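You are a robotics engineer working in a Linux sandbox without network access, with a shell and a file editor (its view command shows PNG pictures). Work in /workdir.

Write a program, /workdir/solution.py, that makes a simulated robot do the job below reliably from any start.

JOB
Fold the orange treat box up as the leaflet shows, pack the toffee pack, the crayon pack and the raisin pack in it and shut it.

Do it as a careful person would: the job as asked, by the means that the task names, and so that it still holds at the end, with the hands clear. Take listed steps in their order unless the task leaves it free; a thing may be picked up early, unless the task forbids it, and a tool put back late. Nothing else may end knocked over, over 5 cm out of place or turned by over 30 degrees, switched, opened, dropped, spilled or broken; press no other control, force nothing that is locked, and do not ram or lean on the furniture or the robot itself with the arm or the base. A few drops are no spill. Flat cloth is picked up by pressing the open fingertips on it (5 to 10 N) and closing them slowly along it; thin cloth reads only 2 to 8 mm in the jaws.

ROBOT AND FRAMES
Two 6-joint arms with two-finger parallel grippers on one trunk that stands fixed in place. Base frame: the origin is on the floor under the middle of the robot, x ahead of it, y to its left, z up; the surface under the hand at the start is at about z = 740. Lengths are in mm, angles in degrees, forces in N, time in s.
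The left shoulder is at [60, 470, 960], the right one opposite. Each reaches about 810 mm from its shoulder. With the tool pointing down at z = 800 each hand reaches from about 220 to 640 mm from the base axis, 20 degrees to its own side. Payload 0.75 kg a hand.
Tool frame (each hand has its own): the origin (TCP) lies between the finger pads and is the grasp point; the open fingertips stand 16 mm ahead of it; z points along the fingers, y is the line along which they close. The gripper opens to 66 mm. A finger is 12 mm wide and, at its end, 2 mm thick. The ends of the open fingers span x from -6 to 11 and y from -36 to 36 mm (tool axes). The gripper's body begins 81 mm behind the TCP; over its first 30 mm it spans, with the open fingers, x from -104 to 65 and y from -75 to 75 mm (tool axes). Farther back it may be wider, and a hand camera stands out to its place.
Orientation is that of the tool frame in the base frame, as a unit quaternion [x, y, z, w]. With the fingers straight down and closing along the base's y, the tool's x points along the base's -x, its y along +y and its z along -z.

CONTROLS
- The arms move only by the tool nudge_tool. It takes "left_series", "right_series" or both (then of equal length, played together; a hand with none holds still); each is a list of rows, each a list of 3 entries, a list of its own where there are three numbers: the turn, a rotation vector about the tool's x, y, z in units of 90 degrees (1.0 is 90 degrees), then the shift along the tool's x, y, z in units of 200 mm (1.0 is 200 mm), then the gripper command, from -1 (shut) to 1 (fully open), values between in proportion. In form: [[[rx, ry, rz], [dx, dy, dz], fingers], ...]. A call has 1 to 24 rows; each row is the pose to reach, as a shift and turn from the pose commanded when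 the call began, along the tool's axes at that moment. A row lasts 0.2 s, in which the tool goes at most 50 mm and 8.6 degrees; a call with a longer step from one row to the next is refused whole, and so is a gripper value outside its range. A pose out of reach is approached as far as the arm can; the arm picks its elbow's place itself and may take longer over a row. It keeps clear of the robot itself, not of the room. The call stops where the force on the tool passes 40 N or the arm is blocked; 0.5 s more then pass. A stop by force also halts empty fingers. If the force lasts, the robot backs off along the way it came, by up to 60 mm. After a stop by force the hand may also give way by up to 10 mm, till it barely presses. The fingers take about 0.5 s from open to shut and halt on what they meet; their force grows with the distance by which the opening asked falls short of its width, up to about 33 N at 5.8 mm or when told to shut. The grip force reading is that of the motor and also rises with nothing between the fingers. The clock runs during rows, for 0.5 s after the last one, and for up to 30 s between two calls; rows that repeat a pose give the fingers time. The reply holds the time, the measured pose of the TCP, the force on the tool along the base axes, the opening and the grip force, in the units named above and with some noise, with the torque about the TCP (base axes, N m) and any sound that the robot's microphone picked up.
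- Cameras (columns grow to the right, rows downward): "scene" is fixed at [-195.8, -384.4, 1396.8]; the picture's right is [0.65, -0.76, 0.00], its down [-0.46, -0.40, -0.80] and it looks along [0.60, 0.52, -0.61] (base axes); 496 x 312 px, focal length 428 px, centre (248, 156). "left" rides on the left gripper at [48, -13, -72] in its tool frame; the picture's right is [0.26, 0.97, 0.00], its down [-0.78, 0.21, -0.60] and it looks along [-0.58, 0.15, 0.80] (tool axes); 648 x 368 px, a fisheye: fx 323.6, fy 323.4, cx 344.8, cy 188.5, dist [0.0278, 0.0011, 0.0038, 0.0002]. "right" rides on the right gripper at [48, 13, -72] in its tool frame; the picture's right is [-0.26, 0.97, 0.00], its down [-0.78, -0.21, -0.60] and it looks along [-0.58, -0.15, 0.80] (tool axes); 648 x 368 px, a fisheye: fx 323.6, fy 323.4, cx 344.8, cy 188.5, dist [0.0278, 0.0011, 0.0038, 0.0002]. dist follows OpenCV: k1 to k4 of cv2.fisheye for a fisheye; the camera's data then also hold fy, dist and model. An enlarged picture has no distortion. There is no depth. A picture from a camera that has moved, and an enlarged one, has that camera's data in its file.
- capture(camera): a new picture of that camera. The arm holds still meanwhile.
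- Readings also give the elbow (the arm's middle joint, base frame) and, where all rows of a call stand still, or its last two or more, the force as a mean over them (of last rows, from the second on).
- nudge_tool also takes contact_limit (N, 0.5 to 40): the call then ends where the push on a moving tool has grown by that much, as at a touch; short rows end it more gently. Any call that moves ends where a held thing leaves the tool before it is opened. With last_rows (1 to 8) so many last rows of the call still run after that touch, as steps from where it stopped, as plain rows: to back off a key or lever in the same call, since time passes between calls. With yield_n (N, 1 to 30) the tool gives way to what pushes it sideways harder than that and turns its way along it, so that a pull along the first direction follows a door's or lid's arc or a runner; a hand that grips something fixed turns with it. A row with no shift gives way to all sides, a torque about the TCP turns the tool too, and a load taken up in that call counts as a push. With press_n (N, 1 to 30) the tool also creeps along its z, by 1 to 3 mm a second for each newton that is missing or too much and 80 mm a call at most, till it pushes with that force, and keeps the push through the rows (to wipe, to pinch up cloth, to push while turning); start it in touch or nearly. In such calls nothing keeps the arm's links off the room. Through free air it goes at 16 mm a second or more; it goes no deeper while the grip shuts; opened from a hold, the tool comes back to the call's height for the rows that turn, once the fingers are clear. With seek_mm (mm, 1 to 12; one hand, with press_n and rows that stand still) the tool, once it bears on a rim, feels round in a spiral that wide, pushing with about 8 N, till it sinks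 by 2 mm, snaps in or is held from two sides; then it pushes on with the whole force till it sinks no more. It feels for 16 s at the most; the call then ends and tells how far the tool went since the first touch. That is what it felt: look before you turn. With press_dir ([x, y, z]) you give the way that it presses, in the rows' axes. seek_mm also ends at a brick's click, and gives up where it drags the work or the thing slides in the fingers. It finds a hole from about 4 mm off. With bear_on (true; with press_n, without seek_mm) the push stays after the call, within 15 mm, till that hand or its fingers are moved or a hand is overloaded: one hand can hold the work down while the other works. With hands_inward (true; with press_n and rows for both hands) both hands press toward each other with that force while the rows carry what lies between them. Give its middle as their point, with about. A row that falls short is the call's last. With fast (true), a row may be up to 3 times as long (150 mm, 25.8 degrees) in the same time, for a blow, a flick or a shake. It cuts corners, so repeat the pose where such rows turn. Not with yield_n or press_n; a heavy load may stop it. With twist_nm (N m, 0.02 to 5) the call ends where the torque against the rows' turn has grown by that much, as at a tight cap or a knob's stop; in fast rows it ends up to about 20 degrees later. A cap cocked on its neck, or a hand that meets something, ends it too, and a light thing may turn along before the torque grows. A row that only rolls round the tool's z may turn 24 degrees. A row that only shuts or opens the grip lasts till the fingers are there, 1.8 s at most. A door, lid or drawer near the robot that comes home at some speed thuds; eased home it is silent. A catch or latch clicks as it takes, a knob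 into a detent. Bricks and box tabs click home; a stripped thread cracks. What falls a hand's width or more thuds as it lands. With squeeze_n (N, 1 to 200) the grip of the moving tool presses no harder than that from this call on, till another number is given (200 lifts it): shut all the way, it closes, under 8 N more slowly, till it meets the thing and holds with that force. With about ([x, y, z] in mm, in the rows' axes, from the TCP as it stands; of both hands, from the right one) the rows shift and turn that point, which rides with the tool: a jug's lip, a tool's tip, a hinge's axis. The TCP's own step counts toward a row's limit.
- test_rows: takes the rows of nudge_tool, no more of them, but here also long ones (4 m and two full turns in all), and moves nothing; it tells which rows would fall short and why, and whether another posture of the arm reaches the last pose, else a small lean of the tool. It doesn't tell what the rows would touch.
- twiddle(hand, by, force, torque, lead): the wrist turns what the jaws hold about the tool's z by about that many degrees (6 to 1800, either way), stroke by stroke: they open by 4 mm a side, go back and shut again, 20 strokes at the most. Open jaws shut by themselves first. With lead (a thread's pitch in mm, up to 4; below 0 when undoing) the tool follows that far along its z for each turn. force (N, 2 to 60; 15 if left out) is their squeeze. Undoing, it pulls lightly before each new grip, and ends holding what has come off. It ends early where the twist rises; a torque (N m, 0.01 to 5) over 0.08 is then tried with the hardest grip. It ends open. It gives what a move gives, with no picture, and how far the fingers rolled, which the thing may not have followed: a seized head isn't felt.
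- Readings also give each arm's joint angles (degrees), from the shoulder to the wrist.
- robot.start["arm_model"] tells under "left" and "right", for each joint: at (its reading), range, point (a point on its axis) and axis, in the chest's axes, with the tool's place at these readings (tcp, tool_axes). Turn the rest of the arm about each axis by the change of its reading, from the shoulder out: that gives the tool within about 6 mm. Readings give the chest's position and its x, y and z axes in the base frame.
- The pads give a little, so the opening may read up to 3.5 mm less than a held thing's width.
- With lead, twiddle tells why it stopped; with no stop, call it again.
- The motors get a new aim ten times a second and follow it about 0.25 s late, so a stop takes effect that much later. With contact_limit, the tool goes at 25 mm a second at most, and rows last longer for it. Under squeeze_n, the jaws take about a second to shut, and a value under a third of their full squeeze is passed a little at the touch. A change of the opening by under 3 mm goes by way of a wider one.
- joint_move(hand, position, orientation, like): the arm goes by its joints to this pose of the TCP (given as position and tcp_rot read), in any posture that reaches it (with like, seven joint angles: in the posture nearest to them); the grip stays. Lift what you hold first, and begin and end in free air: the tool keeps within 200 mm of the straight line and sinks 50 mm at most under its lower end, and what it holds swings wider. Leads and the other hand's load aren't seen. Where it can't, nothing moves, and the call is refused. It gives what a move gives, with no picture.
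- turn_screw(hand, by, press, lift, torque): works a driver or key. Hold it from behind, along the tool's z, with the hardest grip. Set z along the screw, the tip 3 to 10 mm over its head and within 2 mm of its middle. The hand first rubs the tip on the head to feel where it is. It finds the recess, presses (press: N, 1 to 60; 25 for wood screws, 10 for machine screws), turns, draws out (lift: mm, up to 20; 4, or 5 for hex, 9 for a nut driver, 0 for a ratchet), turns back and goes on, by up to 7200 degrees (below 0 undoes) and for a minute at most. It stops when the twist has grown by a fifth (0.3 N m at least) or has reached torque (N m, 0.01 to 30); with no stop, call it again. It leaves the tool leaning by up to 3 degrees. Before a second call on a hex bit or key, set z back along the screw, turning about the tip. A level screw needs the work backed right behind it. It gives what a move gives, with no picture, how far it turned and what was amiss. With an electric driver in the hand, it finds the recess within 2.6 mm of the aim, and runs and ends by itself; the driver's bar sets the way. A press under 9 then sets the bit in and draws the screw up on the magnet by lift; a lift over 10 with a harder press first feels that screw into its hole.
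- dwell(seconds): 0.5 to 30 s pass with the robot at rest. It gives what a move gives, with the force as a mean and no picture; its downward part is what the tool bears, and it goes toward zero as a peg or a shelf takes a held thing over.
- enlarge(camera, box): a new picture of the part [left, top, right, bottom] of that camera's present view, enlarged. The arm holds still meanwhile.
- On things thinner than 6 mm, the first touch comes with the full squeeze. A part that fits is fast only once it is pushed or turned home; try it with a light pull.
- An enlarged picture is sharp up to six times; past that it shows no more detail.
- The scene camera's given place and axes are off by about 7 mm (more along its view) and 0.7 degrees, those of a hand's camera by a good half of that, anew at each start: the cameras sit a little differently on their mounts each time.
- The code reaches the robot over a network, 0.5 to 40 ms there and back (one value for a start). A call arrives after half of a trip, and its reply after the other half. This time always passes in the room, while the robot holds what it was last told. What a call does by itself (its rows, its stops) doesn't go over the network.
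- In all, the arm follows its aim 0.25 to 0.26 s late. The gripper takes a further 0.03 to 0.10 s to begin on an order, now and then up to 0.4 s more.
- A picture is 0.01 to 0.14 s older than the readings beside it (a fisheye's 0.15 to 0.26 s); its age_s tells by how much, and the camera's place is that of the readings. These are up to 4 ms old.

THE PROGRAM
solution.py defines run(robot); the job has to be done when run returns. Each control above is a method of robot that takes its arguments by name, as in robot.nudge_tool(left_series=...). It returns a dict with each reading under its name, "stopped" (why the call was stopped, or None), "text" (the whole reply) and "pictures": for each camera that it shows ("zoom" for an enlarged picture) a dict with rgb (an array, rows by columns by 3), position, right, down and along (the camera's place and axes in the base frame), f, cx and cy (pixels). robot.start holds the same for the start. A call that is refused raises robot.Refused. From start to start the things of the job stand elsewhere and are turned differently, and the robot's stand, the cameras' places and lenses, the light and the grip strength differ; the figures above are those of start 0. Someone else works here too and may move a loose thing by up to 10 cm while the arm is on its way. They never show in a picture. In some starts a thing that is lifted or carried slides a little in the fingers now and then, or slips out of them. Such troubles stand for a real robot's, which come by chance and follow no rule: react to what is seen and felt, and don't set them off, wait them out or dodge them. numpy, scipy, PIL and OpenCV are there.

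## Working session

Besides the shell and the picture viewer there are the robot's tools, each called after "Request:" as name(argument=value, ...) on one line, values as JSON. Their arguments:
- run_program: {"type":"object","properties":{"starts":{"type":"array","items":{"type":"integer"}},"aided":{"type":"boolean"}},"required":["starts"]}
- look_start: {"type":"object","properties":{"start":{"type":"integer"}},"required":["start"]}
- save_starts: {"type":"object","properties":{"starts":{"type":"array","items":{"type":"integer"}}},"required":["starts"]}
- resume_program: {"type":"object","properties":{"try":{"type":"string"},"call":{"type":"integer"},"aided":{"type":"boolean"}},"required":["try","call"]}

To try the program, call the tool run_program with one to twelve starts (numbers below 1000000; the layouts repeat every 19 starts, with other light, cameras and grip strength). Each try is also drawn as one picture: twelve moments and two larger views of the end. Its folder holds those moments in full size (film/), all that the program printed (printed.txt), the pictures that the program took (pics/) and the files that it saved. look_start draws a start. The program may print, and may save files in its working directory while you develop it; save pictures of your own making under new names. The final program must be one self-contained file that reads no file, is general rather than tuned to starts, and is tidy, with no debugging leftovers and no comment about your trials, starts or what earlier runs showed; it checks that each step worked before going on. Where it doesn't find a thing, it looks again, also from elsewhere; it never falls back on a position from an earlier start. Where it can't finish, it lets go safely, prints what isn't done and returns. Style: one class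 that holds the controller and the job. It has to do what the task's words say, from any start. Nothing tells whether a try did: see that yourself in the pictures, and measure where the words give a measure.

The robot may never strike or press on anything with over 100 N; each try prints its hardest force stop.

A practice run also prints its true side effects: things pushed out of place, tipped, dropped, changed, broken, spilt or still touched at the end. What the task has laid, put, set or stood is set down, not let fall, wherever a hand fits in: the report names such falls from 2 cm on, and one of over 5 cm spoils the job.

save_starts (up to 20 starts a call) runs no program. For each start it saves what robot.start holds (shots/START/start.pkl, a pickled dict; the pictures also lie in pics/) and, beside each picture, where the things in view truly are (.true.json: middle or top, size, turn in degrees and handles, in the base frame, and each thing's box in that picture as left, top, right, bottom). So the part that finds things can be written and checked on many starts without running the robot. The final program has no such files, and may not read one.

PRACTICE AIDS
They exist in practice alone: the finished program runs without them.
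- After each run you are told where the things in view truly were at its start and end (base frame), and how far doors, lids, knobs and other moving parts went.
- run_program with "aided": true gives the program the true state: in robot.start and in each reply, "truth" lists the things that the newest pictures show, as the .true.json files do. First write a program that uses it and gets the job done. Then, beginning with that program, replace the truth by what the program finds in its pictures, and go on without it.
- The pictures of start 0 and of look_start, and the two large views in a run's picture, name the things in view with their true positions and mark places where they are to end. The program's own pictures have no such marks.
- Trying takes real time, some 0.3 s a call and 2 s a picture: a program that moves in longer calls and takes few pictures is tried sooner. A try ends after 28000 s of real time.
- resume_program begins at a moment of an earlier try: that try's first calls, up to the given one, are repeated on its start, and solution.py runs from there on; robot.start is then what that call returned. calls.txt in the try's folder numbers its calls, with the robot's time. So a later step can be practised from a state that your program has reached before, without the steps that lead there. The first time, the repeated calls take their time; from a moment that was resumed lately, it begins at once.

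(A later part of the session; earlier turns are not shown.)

```bash
cd /workdir; sed -n 1,330p src/p_job.py
```

```text
    # ------------------------------------------------------------------ holding and moving the box

    def hold_flap(self, hand):
        """Presses the shut fingertips on the hand's own side flap while that lies flat."""
        frame = attitude(167, 41, -104) if hand == "left" else attitude(0, 40, 90)
        y = 112 if hand == "left" else -118
        self.approach(hand, (0, y, 70), frame, 0.0)
        self.move(hand, ((0, y, 11),), step=30, exact=True)
        self.move(hand, ((0, y, 4),), step=3, hold=1)
        self.press(hand, 15)
        self.holding[hand] = (0.0, [(0, 0, 6), (0, 0, 60)])

    def hold_front(self, hand):
        """Grips the front wall and bears down on it."""
        side = SIDE[hand]
        point, frame = np.array([-55, side * 22, 34]), turn(Y, -8) @ attitude(side * 90, 42, -side * 90)
        self.approach(hand, point + (-9, side * 50, 75), frame, 30.0)
        self.move(hand, (point + (-4, side * 20, 35),), step=20, exact=True)
        self.move(hand, (point,), step=10)
        self.holding[hand] = (26.0, [(-5, side * 20, 32), (-22, side * 100, 70)])
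        self.grip(hand)
        self.bear(hand, 8)
        self.move(hand, (point,))

    def grip(self, hand, force=200):
        """Shuts the fingers where they are aimed."""
        self.squeeze(force)
        self.follow({hand: [(self.arms[hand].goal, 0.0)]}, hold=3, free=False)

    def let_go(self, hand):
        """Ends a hand's hold on the box and draws it away."""
        if hand not in self.holding:
            return
        width, shifts = self.holding.pop(hand)
        point = self.tip(hand)
        self.bear(hand, 0)
        if width:
            self.move(hand, (point,))
            self.squeeze(200)
            self.move(hand, (point, None, width), step=20, hold=2)
        self.move(hand, *[(point + shift,) for shift in shifts], step=15)

    def slide(self, hand, spot):
        """Slides the box to a spot by the wall that the hand grips."""
        tip, frame = self.pose(hand, aimed=True)
        pose, force = (self.to_box(tip), self.axes.T @ frame), -self.arms[hand].push[2]
        self.bear(hand, 0)
        self.put_box(*spot, z=self.origin[2])
        self.move(hand, pose, hold=1)
        self.bear(hand, force)
        self.move(hand, pose)

    def stands_at(self, spot, within, degrees):
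        pose = self.box_pose()
        return np.linalg.norm(pose[:2] - spot) < within and abs(pose[2]) < degrees

    def drag_to(self, spot, within, degrees):
        """Drags the flat box to a spot with two fingertips on its floor."""
        frame = attitude(0)
        for _ in range(6):
            if self.stands_at(spot, within, degrees):
                return
            self.let_go("right")
            self.park("right")
            self.approach("left", (0, 20, 70), frame, FULL)
            self.move("left", ((0, 20, 14),), ((0, 20, 9),), step=30)
            self.move("left", ((0, 20, 4),), step=3, hold=1)
            self.bear("left", 15)
            self.move("left", ((0, 20, 3),), step=3)
            point = np.r_[self.tip("left")[:2], 3]
            slip = np.clip(np.r_[spot - self.origin[:2], 0] / 4, -10, 10)
            self.put_box(*spot, z=self.origin[2])
            self.move("left", (point + slip, frame), step=6, hold=1)
            self.bear("left", 0)
            self.move("left", (point + slip + 4 * UP,), (point + slip + 60 * UP,), step=10)
            self.look("left", "top")
        raise Setback("the box does not follow the fingers")

    def bring(self, spot, within=15, degrees=6):
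        """Slides the box to a spot by its front wall, unless it stands there."""
        for _ in range(2):
            if not self.stands_at(spot, within, degrees):
                for hand in HANDS:
                    self.let_go(hand)
                self.park("right")
                self.hold_front("left")
                self.slide("left", spot)
                self.let_go("left")
                self.look("left", "side", {"front": self.angles["front"]})

    # ------------------------------------------------------------------ walls and ears

    def lay_out(self):
        """Moves the packs out of the way and the flat box to where both hands can fold it."""
        self.park("left")
        self.find_packs(PACKS)
        for name in sorted(PACKS, key=lambda name: self.packs[name].place[1]):
            if not self.lies_well(name, self.packs[name]):
                self.put_aside(name)
        self.park("right")
        self.look("left", "top")
        self.drag_to(FOLDING_SPOT, 7, 3)

    def tip_up_ear(self, x):
        """Raises a flat ear a little by pinching its edge, so that a finger can get under it."""
        self.approach("left", *pinch_pose(x, 75, 60, -2.6, 60, 60))
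        self.move("left", pinch_pose(x, 75, 10, -2.6, 60, 60), step=30, exact=True)
        self.move("left", pinch_pose(x, 75, 3.5, -2.6, 60, 60), step=3)
        self.move("left", pinch_pose(x, 62, 3.5, -2.6, 60, 60), step=3, hold=1)
        y = self.tip("left")[1] - 30
        self.bear("left", 12)
        self.move("left", pinch_pose(x, y, 3.5, -2.6, 60, 60), step=3)
        self.squeeze(8)
        self.move("left", pinch_pose(x, y, 3.5, -2.6, 58, 40), step=6, hold=1)
        self.move("left", *[pinch_pose(x, y, 3.5 + t / 25, t, 58.5 - t * t / 420, 36) for t in np.linspace(0, 38, 10)], step=12)
        self.bear("left", 0)
        self.move("left", pinch_pose(x, y, 9, 38, 55, 36), pinch_pose(x, y, 12, 38, FULL, FULL), step=6, hold=1)
        self.move("left", pinch_pose(x, y, 60, 23, FULL, FULL), step=20)

    def crank_wall(self, wall):
        """Takes a wall by its ear and folds it right over, so that it springs back to about upright."""
        end = ENDS[wall]
        point, frame = crank_pose(end, 0)
        edge = np.clip(CARD / 2 + 48 * sin_cos(self.angles["left %s ear" % wall])[0], 13, 30)
        self.approach("left", (point[0], 132, 65), frame, 20.0)
        self.move("left", ((point[0], 140, edge),), step=20, exact=True)
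        self.move("left", ((point[0], point[1] + 19, (edge + 16) / 2),), (point + (0, 2, 4),), step=4, hold=1)
        self.move("left", (point + 2 * UP,))
        self.holding["left"] = (30.0, [(0, 4, 10), (12 * (end > 0), 22, 70), (18 * (end > 0), 28, 110)])
        self.grip("left")
        self.move("left", *[crank_pose(end, angle) for angle in range(10, 171, 5)], step=14, hold=1)
        self.wait(10)
        self.move("left", *[crank_pose(end, angle) for angle in range(140, 79, -10)], step=14, hold=1)
        self.let_go("left")

    def raise_walls(self):
        """Stands up the back wall and the front wall."""
        flat = [wall for wall in ENDS if self.angles[wall] < 30]
        if len(flat) == len(ENDS):
            self.drag_to(FOLDING_SPOT, 12, 4)
        self.hold_flap("right")
        self.look("left", "ears")
        for attempt in range(5):
            low = [wall for wall in flat if self.angles["left %s ear" % wall] < 12]
            if not low:
                break
            if attempt == 4:
                raise Setback("an ear does not come up")
            for wall in low:
                self.tip_up_ear(70 * ENDS[wall])
            self.look("left", "ears", {"left %s ear" % wall: 20 for wall in low})
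        for wall in flat:
            self.crank_wall(wall)
            self.look("left", "side", {wall: 78, "left %s ear" % wall: 5})
            if self.angles[wall] < 60:
                raise Setback("the %s wall does not stand" % wall)

    def fold_ear(self, hand, wall):
        """Sweeps an ear right round, so that it springs back to about square."""
        side, end = SIDE[hand], ENDS[wall]
        frame = attitude(*EAR_ATTITUDES[hand, wall])

        def at(angle, gap=0.0):
            return ear_point(end, side, self.angles[wall], angle, frame, gap)

        start = at(0, 26)
        self.approach(hand, (start[0], side * 160, 60), frame, 0.0)
        self.move(hand, ((start[0], side * 145, 20),), step=30, exact=True)
        self.move(hand, (start,), step=15)
        self.move(hand, *[(at(angle),) for angle in range(0, 161, 10)], hold=2)
        self.move(hand, *[(at(angle),) for angle in range(140, 59, -20)], step=12)
        self.move(hand, (at(60) + (0, side * 25, 50),), (at(60) + (0, side * 30, 100),), step=20)

    def fold_ears(self):
        """Folds in the four ears, each pair while the other hand holds the box down."""
        self.bring(FOLDING_SPOT, 18, 6)
        for hand in HANDS:
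            walls = [wall for wall in ("front", "back") if self.angles["%s %s ear" % (hand, wall)] < 55]
            if not walls:
                continue
            if OTHER[hand] not in self.holding:
                self.let_go(hand)
                self.park(hand)
                self.hold_flap(OTHER[hand])
                self.look(hand, "side")
            for wall in walls:
                self.fold_ear(hand, wall)
            self.look(hand, "side", {"back": 76, **{"%s %s ear" % (hand, wall): 82 for wall in walls}})
            if any(self.angles["%s %s ear" % (hand, wall)] < 55 for wall in walls):
                raise Setback("a %s ear still stands out" % hand)

    def right_wall(self, wall):
        """Pushes a wall that leans outward back up."""
        if wall == "back":
            self.approach("right", (125, -150, 100), attitude(0, 38, 85), 0.0)
            self.move("right", ((125, -88, 90),), step=25)
            self.move("right", ((54, -88, 95),), step=10, hold=2)
            self.move("right", ((100, -100, 95),), ((100, -150, 120),), step=20)
        else:
            self.approach("right", (-92, -70, 80), attitude(0, 20, 70), 0.0)
            self.move("right", ((-92, -62, 36),), step=25)
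            self.move("right", ((-60, -62, 36),), hold=2)
            self.move("right", ((-85, -62, 40),), ((-85, -90, 110),), step=20)

    def raise_side(self, hand):
        """Lifts a side flap off the table by its edge, takes it lower down and stands it up."""
        side = SIDE[hand]
        self.approach(hand, *roll_pose(side, 200, 50, 0.0, 18))
        self.move(hand, roll_pose(side, 200, 8, 0.0, 18), step=20, exact=True)
        self.move(hand, roll_pose(side, 200, 1, 0.0, 18), step=3, hold=1)
        self.move(hand, roll_pose(side, 182, 1, 0.0, 18), step=3, hold=1)
        self.move(hand, *[flap_edge_pose(side, a, 10 + a / 5, min(10, 0.9 * a)) for a in range(3, 31, 3)], step=12, hold=1)
        self.move(hand, roll_pose(side, 205, 45, 0.0, 18), roll_pose(side, 203, 5, 0.0, 18), step=12, hold=1)
        self.move(hand, roll_pose(side, 183, 5, 0.0, 18), step=4, hold=1)
        self.move(hand, *[flap_edge_pose(side, a, np.interp(a, (12, 40, 90), (9, 12, 4)), np.interp(a, (12, 40, 90), (16, 17, 24)),
                                         np.interp(a, (60, 87), (0, 46)), np.interp(a, (30, 60, 87), (18, 15, 10)))
                          for a in range(12, 88, 3)], step=12, hold=1)

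    def roll_side(self, hand):
        """Rolls a raised side flap over the ears and squeezes it down till its tab clicks; the grip stays."""
        side, clicks = SIDE[hand], self.clicks
        self.move(hand, roll_pose(side, 72, 72, 46), roll_pose(side, 62, 60, 46), roll_pose(side, 58, 50, 46), step=6, hold=1)
        self.move(hand, roll_pose(side, 58, 36, 42), step=6, hold=1)
        if hand == "left":
            self.let_go("right")
        self.move(hand, roll_pose(side, 59, 26, 36), step=6, hold=1)
        self.move(hand, roll_pose(side, 60, 11, 30), step=6, hold=1)
        self.holding[hand] = (30.0, [(0, side * 3, 40), (0, side * 60, 90)])
        for _ in range(3):
            self.squeeze(200)
            self.move(hand, (roll_pose(side, 75, 11, 10)[0], None, 0.0), step=20, hold=5)
            self.squeeze(20)
            self.bear(hand, 15)
            self.move(hand, (roll_pose(side, 75, 5, 10)[0],), step=3, hold=3)
            if self.clicks > clicks:
                break
            self.bear(hand, 0)
            self.move(hand, (roll_pose(side, 75, 14, 10)[0], None, 22.0), hold=2)
        else:
            raise Setback("the %s wall's tab does not click" % hand)
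        self.squeeze(200)
        self.move(hand, (roll_pose(side, 75, 15, 10)[0],), step=3, hold=2)
        self.angles.update({hand + " outer": 89, hand + " top": 84, hand + " inner": 96})

    def fold_sides(self):
        """Folds up both double side walls and slides the tray to where it is packed."""
        if self.angles["right inner"] < 80:
            self.bring(FOLDING_SPOT, 25, 9)
            if "left" not in self.holding:
                self.hold_flap("left")
                self.look("right", "side")
            for wall, least in (("back", 83), ("front", 76)):
                if self.angles[wall] < least:
                    self.right_wall(wall)
            self.look("right", "top", {"back": 85})
            self.raise_side("right")
            self.roll_side("right")
        if self.angles["left inner"] < 80:
            self.let_go("left")
            self.look("left", "ears")
            self.raise_side("left")
            self.roll_side("left")
            self.slide("left", PACKING_SPOT)
            self.let_go("left")
        self.look("left", "side", {"back": 84, "front": 84})
        if min(self.angles[hand + " outer"] for hand in HANDS) < 78:
            raise Setback("a side wall has sprung open")

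    # ------------------------------------------------------------------ packs

    def grip_frame(self, name, pack, leans, box, margin=4.0):
        """Tool axes, and their lean, in which the right hand can take a pack across its width."""
        others = np.concatenate([[(0, 0, 0)]] + [pack_points(other) for key, other in self.packs.items() if key != name])
        box = np.concatenate([[(0, 0, 0)], box[box[:, 2] > TABLE + 12]])

        def fits(rise, frame):
            q = self.posture("right", pack.place + rise * UP, frame)
            if q is None or q[4] < 0.15:
                return False
            shape = arm_shape(self.arms["right"], q, pack.size[1] + 18)
            return (room_left(shape, self.edge) > 8 + margin / 4 and gap_to_hand(shape, box) > margin
                    and gap_to_hand(shape, others) > 2 + margin / 8)

        for tilt, lean in product((0, 7, 14, 20), leans):
            for yaw in (pack.yaw, pack.yaw - np.copysign(180, pack.yaw))[:1 + (abs(pack.yaw) > 60)]:
                frame = turn(heading(yaw), -tilt) @ attitude(yaw, lean, yaw)
                if fits(0, frame) and fits(CARRY + 10, frame):
                    return frame, lean
        return None, None

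    def lies_well(self, name, pack, margin=16.0):
        """Whether a pack is clear of the folding and can be taken from there once the tray stands."""
        rim = pack_points(pack)
        x, y = np.abs(rim[:, 0] - FOLDING_SPOT[0]), FOLDING_SPOT[1] - rim[:, 1]
        if self.angles["right inner"] < 80:
            swept = np.concatenate([placed([box_points({})], *pose)[0]
                                    for pose in np.linspace(self.box_pose(), (*FOLDING_SPOT, 0), 4)])
            if np.any((x < 45) & (y < 238) | (x < 105) & (y < 185)) or cdist(rim[:, :2], swept[:, :2]).min() < 14:
                return False
        tray = placed([box_points(TRAY)], *PACKING_SPOT, 0)[0]
        return pack.place[1] < -70 and self.grip_frame(name, pack, [PACKING_LEAN], tray, margin)[1] is not None

    def take_pack(self, name, leans):
        """Looks at a pack from above, grips it and lifts it a little; returns the tool's lean."""
        for _ in range(4):
            expected = self.packs[name].place
            self.travel("right", (max(expected[0] - 55, 250), max(expected[1], -165), TABLE + 135), attitude(0), FULL, hold=2)
            pack = locate_pack(self.snap("right"), name)
            if not pack or pack.share < 0.6 or pack.good < 60:
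                self.find_packs([name])
                continue
            self.packs[name] = pack
            if np.linalg.norm(pack.place - expected) < 25:
                break
        else:
            raise Setback("the %s pack is not where it was seen" % name)
        frame, lean = self.grip_frame(name, pack, leans, self.to_base(box_points(self.angles)))
        if frame is None:
            raise Setback("the %s pack is out of the hand's reach" % name)
        point = self.to_box(pack.place)
        self.travel("right", pack.place + (CARRY + 10) * UP, frame, pack.size[1] + 18)
        self.move("right", (point + 22 * UP,), step=20, exact=True)
        self.move("right", (point,), step=6, hold=1)
        self.grip("right", 15)
        self.carried = name
        self.check_load()
        self.move("right", (point + CARRY * UP,), step=10)
        return lean
```

```bash
cd /workdir; sed -n 330,630p src/p_job.py; cat src/z_run.py
```

```text
    def carry(self, point, frame):
        """Carries a pack low, along the free lane, to above a point of the base frame."""
        here = self.pose("right", aimed=True)[0]
        way = [(here[0], LANE), (point[0], LANE)] if abs(here[0] - point[0]) > 40 and max(here[0], point[0]) > 420 else []
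        poses = [(np.array([x, y, here[2]]), frame, None) for x, y in way + [point[:2]]]
        self.follow({"right": self.plan("right", poses, 20.0)}, hold=1)
        self.check_load()

    def check_load(self):
        name = self.carried
        if not -5 < self.reply["right_grip_width"] - self.packs[name].size[1] < 8:
            self.carried = None
            raise Setback("the %s pack is not in the fingers" % name)

    def release_pack(self, point, *away):
        """Lowers the carried pack to a point, opens the fingers a little and draws them back."""
        self.check_load()
        self.move("right", (point,), step=6, hold=1)
        self.check_load()
        self.squeeze(200)
        self.move("right", (point, None, self.packs[self.carried].size[1] + 5), step=20, hold=2)
        self.carried = None
        self.move("right", *away, step=15)

    def put_aside(self, name):
        """Sets a pack down on a free spot near the table's right edge."""
        pack = self.packs[name]
        spots = sorted(product(range(300, 541, 12), (-176, -150, -120)),
                       key=lambda spot: abs(spot[0] - pack.place[0]) + 2 * spot[1])
        others = [pack_points(other) for key, other in self.packs.items() if key != name]
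        others = np.concatenate(others + [self.to_base(box_points(self.angles))])[:, :2]
        for spot in spots:
            laid = SimpleNamespace(size=pack.size, yaw=0.0, values=np.r_[spot, 0.0], place=np.r_[spot, pack.place[2]])
            if (spot[0] < 440 or spot[1] > LANE - 5) and cdist(pack_points(laid)[:, :2], others).min() > 16:
                if self.lies_well(name, laid):
                    break
        else:
            raise Setback("there is no free spot for the %s pack" % name)
        lean = self.take_pack(name, (PACKING_LEAN, 18, 8, 0, -10))
        self.carry(laid.place, attitude(0, lean, 0))
        self.settle(["right"])
        point = self.to_box(laid.place)
        self.release_pack(point, (point + 45 * UP,))
        self.packs[name] = laid

    def free_place(self, width):
        """Where across the tray's floor a pack of this width goes: the first in the middle, the others beside it."""
        spans = [(y - PACKS[name].size[0] / 2, y + PACKS[name].size[0] / 2) for name, y in self.packed.items()] or [(0, 0)]
        low, high = min(span[0] for span in spans), max(span[1] for span in spans)
        if not self.packed:
            return 0.0
        return min(high + 9, 66 - width) + width / 2 if high <= -low + 12 else max(low - 9, width - 66) - width / 2

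    def put_in(self, name):
        """Carries a pack to the tray, over its wall, and lays it in its place."""
        self.take_pack(name, [PACKING_LEAN])
        size, level = self.packs[name].size, attitude(0, PACKING_LEAN, 0)
        self.carry(self.to_base((-15, -170, 0)), self.axes @ level)
        self.look_again()
        across = self.free_place(size[1])
        tilt = 15 * np.sign(across)
        frame = turn(X, tilt) @ level
        point = np.array([4, across, CARD + size[2] / 2 + size[1] / 2 * abs(sin_cos(tilt)[0])])
        above = point - 55 * frame[:, 2] + 12 * X
        self.move("right", ((-15, -135, 72 + size[2] / 2), level), ((-15, across / 2, 72 + size[2] / 2),), (above, frame),
                  step=18, exact=True)
        self.release_pack(point, (above,), ((-20, across / 3, 105), level))
        self.packed[name] = across
        del self.packs[name]

    def look_again(self):
        """Checks with the waiting left hand's camera that the box is still where it was."""
        before = self.box_pose(), self.origin[2]
        self.look("left")
        if np.abs(self.box_pose() - before[0]).max() < 4:
            self.put_box(*before[0], before[1])

    def count_packs(self):
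        """Looks into the tray and notes where across it the packs lie."""
        self.look("right", "front")
        self.packed = {}
        for name in PACKS:
            fit = locate_pack(self.view, name, TABLE + CARD)
            if fit and np.all(np.abs(self.to_box(fit.place)[:2]) < (35, 62)):
                self.packed[name] = self.to_box(fit.place)[1]
                self.packs.pop(name, None)

    def fill(self):
        """Lays the three packs side by side in the tray."""
        self.bring(PACKING_SPOT)
        self.approach("left", *WATCH)
        self.count_packs()
        missing = [name for name in PACKS if name not in self.packed]
        if missing:
            self.find_packs(missing)
        while missing:
            ready = [name for name in missing if self.lies_well(name, self.packs[name], 8.0)]
            name = (ready or missing)[0]
            if not ready:
                self.put_aside(name)
            self.put_in(name)
            missing.remove(name)
        self.count_packs()
        if len(self.packed) < len(PACKS):
            raise Setback("not all packs lie in the box")

    # ------------------------------------------------------------------ lid

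    def lid_state(self):
        """How far the lid is forward of upright, and the back wall's fold."""
        return self.angles["back"] + self.angles["lid"] - 90, self.angles["back"]

    def fold_wing(self, hand):
        """Rolls a lid wing far over, so that it springs back to about square."""
        side, name = SIDE[hand], hand + " wing"
        for _ in range(3):
            if self.angles[name] > 79:
                return
            poses = {angle: wing_pose(side, angle, *self.lid_state()) for angle in range(-30, 151)}
            first = int(np.clip(self.angles[name], -30, 90))
            point, frame = poses[first]
            self.approach(hand, point - 70 * frame[:, 2] + (0, side * 10, 10), frame, 30.0)
            self.move(hand, (point - 45 * frame[:, 2],), step=20, exact=True)
            self.move(hand, (point,), hold=1)
            self.holding[hand] = (26.0, [-50 * poses[96][1][:, 2] + (0, side * 10, 0)])
            self.grip(hand)
            self.move(hand, *[poses[angle] for angle in range(150, first, -5)[::-1]], step=14, hold=2)
            self.wait(4)
            self.move(hand, *[poses[angle] for angle in (140, 130, 120, 110, 96)], step=14)
            self.let_go(hand)
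            self.look(hand, "front", {name: 84, "lid": self.angles["lid"]})
        if self.angles[name] <= 76:
            raise Setback("the %s does not stay folded" % name)

    def fold_wings(self):
        """Folds both lid wings, each while the other hand holds the front wall."""
        if self.angles["right wing"] <= 76:
            self.park("right")
            self.look("left", "side")
            self.hold_front("left")
            self.slide("left", RIGHT_WING_SPOT)
            self.look("right", "front", {"lid": self.angles["lid"]})
            self.fold_wing("right")
            self.park("right")
            self.slide("left", CLOSING_SPOT)
            self.let_go("left")
            self.look("left", "side")
        self.bring(CLOSING_SPOT)
        if self.angles["left wing"] <= 76:
            self.park("left")
            self.hold_front("right")
            self.look("left", "side", {"lid": self.angles["lid"]})
            self.fold_wing("left")

    def fold_tuck(self):
        """Creases the tuck flap and swings the lid down by it, so that the lid stays leaning over the tray."""
        if self.angles["tuck"] > 30 and self.lid_state()[0] > 15:
            return
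        self.bring(CLOSING_SPOT)
        if "right" not in self.holding:
            self.park("left")
            self.hold_front("right")
        self.look("left", "side", {"lid": self.angles["lid"], "tuck": self.angles["tuck"]})
        slope, back = self.lid_state()
        first = self.angles["tuck"]
        poses = [tuck_pose(angle, slope, back, np.interp(angle, (0, 60, 100), (26, 14, 8))) for angle in np.linspace(first, 100, 20)]
        point, frame = poses[0]
        self.approach("left", point - 60 * frame[:, 2] + 20 * UP, frame, 30.0)
        self.move("left", (point - 45 * frame[:, 2],), step=20, exact=True)
        self.move("left", (point,), hold=1)
        self.holding["left"] = (30.0, [(0, 40, 5), (0, 60, 80)])
        self.grip("left")
        self.move("left", *poses[1:], step=14, hold=3)
        self.move("left", tuck_pose(85, slope, back), tuck_pose(72, slope + 2, back), step=10)
        self.let_go("right")
        self.bear("left", 3)
        self.move("left", *[tuck_pose(np.interp(s, (0, 60), (72, 50)), s, back) for s in np.linspace(slope + 6, 60, 16)], hold=1)
        self.bear("left", 0)
        self.move("left", *[tuck_pose(50, s, back) for s in (56, 50, 44)], hold=1)
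        point, frame = tuck_pose(48, 42, back)
        up = frame[:, 1] * np.sign(frame[2, 1])
        self.move("left", (point + 5 * up, frame, 14.0), (point + 12 * up, frame, 30.0), hold=2)
        self.move("left", (point + 12 * up + 38 * Y,), (point + (0, 60, 80),), step=12)
        del self.holding["left"]
        self.look("left", "side", {"back": 90, "lid": 30, "tuck": 48})
        if self.angles["tuck"] <= 30 or self.lid_state()[0] <= 15:
            raise Setback("the lid does not stay down")

    def back_up(self):
        """Stands the left fingers on the table behind the box, so that it cannot slide away."""
        self.approach("left", (85, 100, 90), attitude(0, 2, 180), 60.0)
        self.move("left", ((85, 0, 75),), ((82, 0, 60),), ((80, 0, 12),), step=20, exact=True)
        self.move("left", ((70, 0, 9),), step=4, hold=1)
        self.move("left", ((70, 0, 1),), step=3, hold=1)
        self.press("left", 10)
        self.holding["left"] = (0.0, [(5, 0, 6), (12, 0, 70)])

    def tuck_in(self):
        """Folds the tuck flap under with one fingertip and leads it in behind the front wall with the other on the lid."""
        def push(*poses, step=4):
            self.move("right", *poses, step=step, hold=1)
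            self.insist(["right"], 1)

        shift = 6.0
        self.move("right", *[tuck_straddle(55, 55, 0, width, 24) for width in (10, 29, 48)], hold=2)
        for slope, angle in ((55, 70), (56, 86), (57, 101), (58, 106)):
            push(tuck_straddle(slope, angle, shift, 48.0))
        push(tuck_straddle(58, 106, shift, 38.0), tuck_straddle(58, 106, shift), step=2)
        for slope in (64, 70, 75):
            push(tuck_straddle(slope, 106, shift))
        for _ in range(4):
            if self.pose("right")[0][2] - self.pose("right", aimed=True)[0][2] < 6:
                break
            shift += 2
            push(tuck_straddle(75, 106, shift))
        self.arms["right"].extra *= 0.5
        self.move("right", tuck_straddle(75, 100, shift - 2, 29.0), step=3)
        self.arms["right"].extra *= 0
        self.move("right", tuck_straddle(75, 100, shift - 5, 29.0), step=3, hold=1)

    def shut(self):
        """Tucks the flap in and presses the lid home."""
        self.bring(CLOSING_SPOT)
        (slope, back), angle = self.lid_state(), self.angles["tuck"]
        point, frame, _ = tuck_touch(slope, angle, back, 14)
        self.approach("right", point + (0, -70, 15), frame, 0.0)
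        self.move("right", (point,), step=15, exact=True)
        self.move("right", *[tuck_touch(s, angle + 4, back) for s in np.linspace(slope, 55, 6)], step=5, hold=1)
        self.holding["right"] = (0.0, [(-10, 0, 10), (-50, -60, 60)])
        self.look("left", "side", {"lid": 142 - back})
        self.back_up()
        self.tuck_in()
        self.let_go("left")
        self.move("left", ((60, 38, 95), *lid_touch(74, 6, 12)[1:]), lid_touch(74, 6, 12), step=15, exact=True)
        self.move("left", lid_touch(77, 6, -1), step=4, hold=1)
        self.let_go("right")
        self.move("left", lid_touch(84, 6, -1), lid_touch(92, 6, -2), step=4, hold=1)
        self.press("left", 12)
        self.wait(5)
        self.move("left", lid_touch(90, 6, 6), lid_touch(90, 6, 70), step=10)
        self.angles.update(lid=90, tuck=90)
        self.park("right")
        self.wait(8)
        self.look("left", "side", {"back": 90, "lid": 88, "tuck": 90})
        if self.lid_state()[0] < 84:
            raise Setback("the lid has sprung open")

    # ------------------------------------------------------------------ the job

    def stand_clear(self):
        """Sets down or lets go of whatever the hands hold and draws them back."""
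        for hand, arm in self.arms.items():
            self.bear(hand, 0)
            arm.extra = np.zeros(6)
        for hand in HANDS[::-1]:
            try:
                if hand == "right" and self.carried:
                    name = self.carried
                    point = self.to_box(self.packs[name].place)
                    self.move(hand, (np.r_[point[:2], max(self.tip(hand)[2], point[2])],), step=15)
                    self.release_pack(point, (point + 45 * UP,))
                if hand not in self.holding and self.tip(hand)[2] < 100:
                    self.holding[hand] = (0.0, [(0, SIDE[hand] * 3, 15), (0, SIDE[hand] * 20, 110 - self.tip(hand)[2])])
                self.let_go(hand)
                self.park(hand)
            except Setback as setback:
                print("While drawing back:", setback)
        self.squeeze(200)

    def steps(self):
        return [("finding the flat box", self.calibrate), ("laying it out", self.lay_out),
                ("raising the front and back walls", self.raise_walls), ("folding in the ears", self.fold_ears),
                ("folding the side walls", self.fold_sides), ("packing", self.fill), ("folding the wings", self.fold_wings),
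                ("folding the tuck flap", self.fold_tuck), ("shutting the lid", self.shut)]

    def attempt(self, what, step):
        """Does a step, trying again after a setback; tells whether it worked."""
        for count in range(4):
            try:
                if count and step != self.calibrate:
                    self.look("left", "side", dict(self.angles))
                step()
                return True
            except Setback as setback:
                print("Setback while %s: %s." % (what, setback))
                self.stand_clear()
        return False

    def do_job(self):
        steps = self.steps()
        while steps and self.attempt(*steps[0]):
            steps.pop(0)
        self.stand_clear()
        print("Not done: %s." % ", ".join(what for what, _ in steps) if steps else "The box is folded, packed and shut.")


def run(robot):
    BoxPacker(robot).do_job()
```

```bash
cd /workdir; cat dev.py; cat ex/full.py ex/part.py; cat b ma last sh; cat mock.py
```

```text
import pickle, os, copy, sys, time
np.set_printoptions(precision=1, suppress=True, linewidth=220)
TN={'front wall':'front','back wall':'back','lid':'lid','tuck flap':'tuck'}
for _s in HANDS: TN.update({_s+' '+a:_s+' '+b for a,b in (('front ear',)*2,('back ear',)*2,('outer wall','outer'),('wall top','top'),('inner wall','inner'),('lid wing','wing'))})
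short=lambda n:''.join(w[0] for w in n.split()) if ' ' in n else n[0].upper()
class Spy:
    def __init__(s, robot): s.r=robot; s.wall={}; s.t0=time.time(); s.n=0; s.start=robot.start; s.Refused=robot.Refused; s.truth=[]; s.T={}; s.note(robot.start)
    def note(s,r):
        if r.get('truth'):
            s.truth=r['truth']
            for t in r['truth']: s.T[t['name']]=t
    def __getattr__(s,k):
        f=getattr(s.r,k)
        def g(**kw):
            s.n+=1; t0=time.time(); r=f(**kw); s.note(r); s.wall[k]=s.wall.get(k,0)+time.time()-t0
            odd=[l for l in r['text'].split('\n') if l and not l.startswith(('t:','left_','right_','chest','taken','left joints allow','right joints allow','truth'))]
            if odd and k!='enlarge': print('   !',s.n,' | '.join(odd)[:200])
            return r
        return g
class Dev(BoxPacker):
    """Logs everything; with a state file, goes on from a marked step."""
    def __init__(s, robot, state=None):
        spy=Spy(robot); s.mock=type(robot).__name__=='Mock'; s.log=open('log.txt','w',buffering=1)
        if state:
            d=pickle.load(open(state,'rb')); spy.n=d.pop('n'); s.__dict__.update(d); s.robot=spy
            if s.mock: robot.sync(s)
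        else: super().__init__(spy)
        if s.mock: robot.dev=s
    def mark(s,name):
        d={k:v for k,v in s.__dict__.items() if k not in('robot','mock','log')}; d['n']=s.robot.n; d['view']=None
        d['reply']={k:v for k,v in s.reply.items() if k!='pictures'}
        pickle.dump(d,open(name+'.pkl','wb')); print('MARK',name,'call',s.robot.n,'t',s.reply['t'],'wall %.0f'%(time.time()-s.robot.t0),{k[:3]:round(v) for k,v in s.robot.wall.items()},time.strftime('%H:%M:%S'))
    def attempt(s,what,step):
        s.mark(step.__name__); return super().attempt(what,step)
    def truth_angles(s):
        return {TN[t['name'][17:]]:t['now'] for t in s.robot.truth if t['name'][17:] in TN}
    def take_reply(s,r):
        super().take_reply(r)
    def follow(s,paths,**k):
        f=sys._getframe(1); names=[]
        while f and len(names)<2:
            n=f.f_code.co_name
            if n not in('go','move','push','approach','follow'): names.append('%s:%d'%(n,f.f_lineno) if not names else n)
            f=f.f_back
        s.where='<'.join(names)
        try: super().follow(paths,**k)
        finally:
            o='%d t%.0f %s'%(s.robot.n,s.reply['t'],s.where)
            for h in paths:
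                p=s.tip(h); o+=' %s%s e%s F%s w%.1f'%(h[0].upper(),p,p-s.to_box(s.pose(h,True)[0]),np.round(s.reply[h+'_wrist_force']).astype(int),s.reply[h+'_grip_width'])
            b=[t for t in s.robot.truth if t['name']=='orange treat box']
            if b and not s.mock: b=b[0]; o+=' box%s %.0f t%s'%(s.to_box(b['centre']).round(),b['yaw']+90-s.box_pose()[2],b['tilt'])
            if not s.mock: o+=' '+' '.join('%s=%.0f'%(short(n),a) for n,a in s.truth_angles().items() if abs(a)>2.5)
            print(re.sub(r'\s+',' ',o).replace('[ ','['),file=s.log)
    def snap(s,hand):
        v=super().snap(hand); s.n_pic=s.robot.n
        if not s.mock: pickle.dump(dict(hand=hand,place=v.place,axes=v.axes,q=s.arms[hand].read,truth=s.robot.truth,pose=s.box_pose(),angles=dict(s.angles)),open('v%03d.pkl'%s.robot.n,'wb'))
        return v
    def fit_box(s,views,loose):
        f=super().fit_box(views,loose); sd=np.sqrt(np.diag(f.doubt)); T=s.truth_angles() if not s.mock else {}
        o='  look %d g%d %.2f at%s z%.1f sd%s'%(s.robot.n,f.good,f.share,f.values[:3],f.values[3]-TABLE,sd[:3])
        b=[t for t in s.robot.truth if t['name']=='orange treat box']
        if b and not s.mock: o+=' err%s'%(f.values[:3]-[*b[0]['centre'][:2],b[0]['yaw']+90])
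        for n,a,d in zip(HINGES,f.values[4:],sd[4:]):
            if (n in loose and len(loose)<9) or abs(a-s.angles[n])>6 or abs(a-T.get(n,a))>6: o+=' %s=%.0f~%.0f'%(short(n),a,d)+('(%.0f)'%T[n] if n in T else '')
        print(re.sub(r'(?<=\S) +',' ',o).replace('[ ','['))
        if not s.mock: pickle.dump(dict(values=f.values,loose=loose),open('f%03d.pkl'%s.robot.n,'wb'))
        return f
_cal,_pack=calibrate_arms,locate_pack
def calibrate_arms(arms,sightings,mounts,blank):
    r=_cal(arms,sightings,mounts,blank); print('  cal',r[0],'miss',r[2],'good',[f.good for _,_,f in sightings])
    for h in HANDS: print('   ',h,r[1][h],'fingers',mounts[h].values[:3],mounts[h].good)
    return r
def locate_pack(view,name,floor=TABLE):
    f=_pack(view,name,floor)
    if f: print('  pack',name,f.values,'g%d %.2f h%d'%(f.good,f.share,f.size[2]))
    return f
def resume(robot,state,first=None):
    c=Dev(robot,state); first=first or os.path.basename(state)[:-4]; all_steps=c.steps()
    k=[st.__name__ for _,st in all_steps].index(first); Dev.steps=lambda s:all_steps[k:]; c.do_job()
def run(robot):
    Dev(robot).do_job()
def run(robot):
    c=Dev(robot); st=c.steps()[:3]; Dev.steps=lambda s:st; Dev.stand_clear0=Dev.stand_clear
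    for w,f in st:
        if not c.attempt(w,f): break
    c.mark('fold_ears')
#!/bin/bash
cd /workdir; if [ -z "$1" ]; then cat src/*.py > solution.py; else cat src/[a-y]*.py dev.py $1 > solution.py; fi; python3 -m py_compile solution.py
#!/bin/bash
# mock over many starts, two at a time
cp /workdir/solution.py /tmp/sol.py
printf '%s\n' "$@" | xargs -P2 -I{} bash -c 'M={} SOL=/tmp/sol.py python3 /workdir/mock.py {} > /tmp/mock{}.txt 2>&1'
for n in "$@"; do echo "== $n $(grep -c put_aside: /tmp/m$n/log.txt) $(grep 'mock ok' /tmp/mock$n.txt)"; grep -E '#|Setback|Not done|Error|While' /tmp/mock$n.txt | cut -c1-150; done
#!/bin/bash
ls -d /workdir/runs/* | tail -1
#!/bin/bash
cut -c1-235 $(/workdir/last)/printed.txt | sed 's/ [lr][fb]e=89//g; s/ [lr]o=[89][09]//g; s/ lt=80//; s/ li=9[89]//; s/ rt=87//; s/ ri=92//' | tail -${1:-40}
import sys,pickle,json,os,copy,numpy as np,cv2
from types import SimpleNamespace
from scipy.spatial.transform import Rotation as Rot
GAP=float(os.environ.get('GAP',12))
D='/tmp/m'+os.environ.get('M',''); os.makedirs(D,exist_ok=True); os.chdir(D)
G={}; exec(compile(open(os.environ.get('SOL','/workdir/solution.py')).read(),'/workdir/solution.py','exec'),G); g=SimpleNamespace(**G)
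G['deflection']=lambda *a:np.zeros(6)
COL={'crayon':(55,100,170),'toffee':(220,190,60),'raisin':(200,50,35)}
class Mock:
    class Refused(Exception): pass
    def __init__(s,n):
        s.start=pickle.load(open(f'/workdir/shots/{n}/start.pkl','rb')); T={}
        for c in ['scene','left','right']:
            for t in json.load(open(f'/workdir/shots/{n}/pics/000_{c}.true.json'))['things']: T[t['name']]=t
        s.edge=-267 if n%19==5 else -222; s.inbox={}; s.t=0; s.calls=0; s.pics=0; b=T['orange treat box']; s.blank=[*b['centre'][:2],b['yaw']+90]
        s.packs={k:[*T[k+' pack']['centre'][:2],T[k+' pack']['yaw']+90] for k in COL}
        s.arms={h:g.make_arm(s.start,h) for h in g.HANDS}; s.q={h:a.rest.copy() for h,a in s.arms.items()}; s.c=copy.deepcopy(s.q); s.w={h:66 for h in s.q}
        s.qlog=[]; s.off={h:np.zeros(6) for h in s.q}; s.flat=True
    def sync(s,dev):
        s.flat=False; s.packs={k:p.values for k,p in dev.packs.items()}
        for h,a in dev.arms.items(): s.q[h]=a.read.copy(); s.c[h]=a.sent.copy(); s.arms[h].offset=a.offset; s.arms[h].mount=a.mount
    def nudge_tool(s,**kw):
        H=[h for h in s.q if kw.get(h+'_series') is not None]; base={h:g.forward(s.arms[h],s.c[h])[:2] for h in H}; d=s.dev
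        n=len(kw[H[0]+'_series']); assert 1<=n<=24; gaps=[]; low=room=bx=999; q5=9; free=d.where.startswith('travel')
        box=d.to_base(g.box_points(d.angles))
        for k in range(n):
            for h in H:
                r,dd,gr=kw[h+'_series'][k]; a=s.arms[h]; p0,r0=base[h]; assert -1<=gr<=1
                s.c[h]=g.inverse(a,p0+r0@np.array(dd)*200,r0@g.rot(np.array(r)*np.pi/2),s.c[h]); s.w[h]=(gr+1)*33
                s.q[h]=np.clip(s.q[h],s.c[h]+g.JOINT_LAG[1],s.c[h]+g.JOINT_LAG[0]); s.qlog.append((h,s.q[h].copy())); q5=min(q5,s.q[h][4])
            S={h:g.arm_shape(s.arms[h],s.q[h],s.w[h]) for h in s.q}
            for h in H:
                low=min(low,(g.block_points(g.HAND_BLOCKS)@S[h].frame.T+S[h].place)[:,2].min()-740); room=min(room,g.room_left(S[h],d.edge))
                if free: bx=min(bx,g.gap_to_hand(S[h],box))
            gaps.append(g.arm_gap(*S.values()))
        o=''
        if min(gaps)<GAP: o+=' GAP %d'%min(gaps)
        if low<-6 or room<12: o+=' ROOM table %.0f room %.0f'%(low,room)
        if bx<8: o+=' BOX %.0f'%bx
        if q5<.12: o+=' q5 %.0f'%np.degrees(q5)
        if o: print('   #',s.calls+1,d.where,o)
        s.t+=n*.2+.5; s.calls+=1
        if free: s.tt=getattr(s,'tt',0)+n*.2+.5
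        return s.reply()
    def reply(s):
        d=s.dev; o=dict(stopped=None,text='t: heard: click' if 'roll_side' in d.where else 't: 0',t=round(s.t,1))
        for h,q in s.q.items():
            p,r=g.forward(s.arms[h],q)[:2]; w=s.w[h]
            if h=='right' and w<1 and 'pack' in d.where+'pack'*bool(d.carried):
                k=d.carried or min(s.packs,key=lambda k:np.linalg.norm(p[:2]-s.packs[k][:2])); w=g.PACKS[k].size[0]-1
                if d.carried: t=p+r@g.TIP; s.packs[k]=[t[0],t[1],np.degrees(np.arctan2(-r[0,1],r[1,1]))]
            o[h+'_position']=p; o[h+'_tcp_rot']=Rot.from_matrix(r).as_quat(); o[h+'_joint angles']=np.insert(np.degrees(q),2,0); o[h+'_wrist_force']=[0,0,0]; o[h+'_grip_width']=w; o[h+'_gripper_force']=0
        return o
    def dwell(s,seconds): s.t+=seconds; return s.reply()
    def capture(s,camera):
        s.pics+=1; s.calls+=1; d=s.dev; a=s.arms[camera]; p=dict(s.start['pictures'][camera]); v=g.make_view(p,*g.camera_pose(a,s.q[camera]+a.offset,a.mount))
        im=np.full((368,648,3),(60,40,30),np.uint8)
        def paint(F,c,hull=False):
            L=g.pixel_loops(v,F)
            if hull: L=[cv2.convexHull(l.astype(np.float32))[:,0] for l in L]
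            m=g.covered((368*2,648*2),[l*2+.5 for l in L]); m=cv2.erode(cv2.morphologyEx(m,cv2.MORPH_CLOSE,np.ones((7,7))),np.ones((2,2)))
            m=cv2.resize(m.astype(np.float32),(648,368),interpolation=cv2.INTER_AREA)[...,None]; im[:]=im*(1-m)+m*np.array(c)
        paint([g.sampled(np.array([[x,y,740.],[x+100,y,740],[x+100,y+100,740],[x,y+100,740]]),10) for x in range(215,800,100) for y in range(s.edge,500,100)],(190,195,200))
        if any('drag_to' in l for l in [open('log.txt').read()]) or d.angles['left back ear']: s.flat=False
        paint(g.placed(g.box_faces(d.angles),*(s.blank if s.flat else d.box_pose())),(215,100,35))
        for k,q in s.packs.items():
            w,l,h=g.PACKS[k].size
            if k in d.packed or k in s.inbox: q=[*d.to_base((4,s.inbox.setdefault(k,d.packed.get(k)),0))[:2],0]
            if k!=d.carried and (k not in d.packed or d.angles['lid']<20): paint(g.placed(g.block_faces((l,w,h)),*q),COL[k])
        o=g.OTHER[camera]; S=g.arm_shape(s.arms[o],s.q[o],s.w[o])
        F=[g.block_points(b[None])@S.frame.T+S.place for b in S.blocks]+[c+g.block_points(np.array([[[-30.]*3,[30.]*3]])) for c in S.forearm]
        F=[f for f in F if ((f-v.place)@v.axes[:,2]).min()>10]
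        if F: paint(F,(25,22,22),True)
        S=g.arm_shape(a,s.q[camera],66); e=g.FINGER[0]+(g.FINGER[1]-g.FINGER[0])*3.6; F=[]
        for sd in (1,-1):
            r=[np.array([[x0,sd*(y0+s.w[camera]/2-33),z],[x1,sd*(y0+s.w[camera]/2-33),z],[x1,sd*(y1+s.w[camera]/2-33),z],[x0,sd*(y1+s.w[camera]/2-33),z]]) for z,x0,x1,y0,y1 in (g.FINGER[0],e)]
            F+=[g.sampled(np.array([r[0][k-1],r[0][k],r[1][k],r[1][k-1]]),3)@S.frame.T+S.place for k in range(4)]
        paint(F,(25,22,22)); p['rgb']=im; cv2.imwrite('m%03d.png'%s.calls,im[...,::-1])
        return dict(text='taken',stopped=None,pictures={camera:p})
if __name__=='__main__':
    os.system('rm -f %s/*'%D); m=Mock(int(sys.argv[1]) if len(sys.argv)>1 else 5)
    G['run'](m)
    print('mock ok t=%.0f travel=%.0f calls=%d pics=%d'%(m.t,m.tt,m.calls,m.pics))
    for h in m.q:
        Q=np.degrees([q for k,q in m.qlog if k==h])
        if len(Q): print(h,Q.min(0).round(),Q.max(0).round())
```

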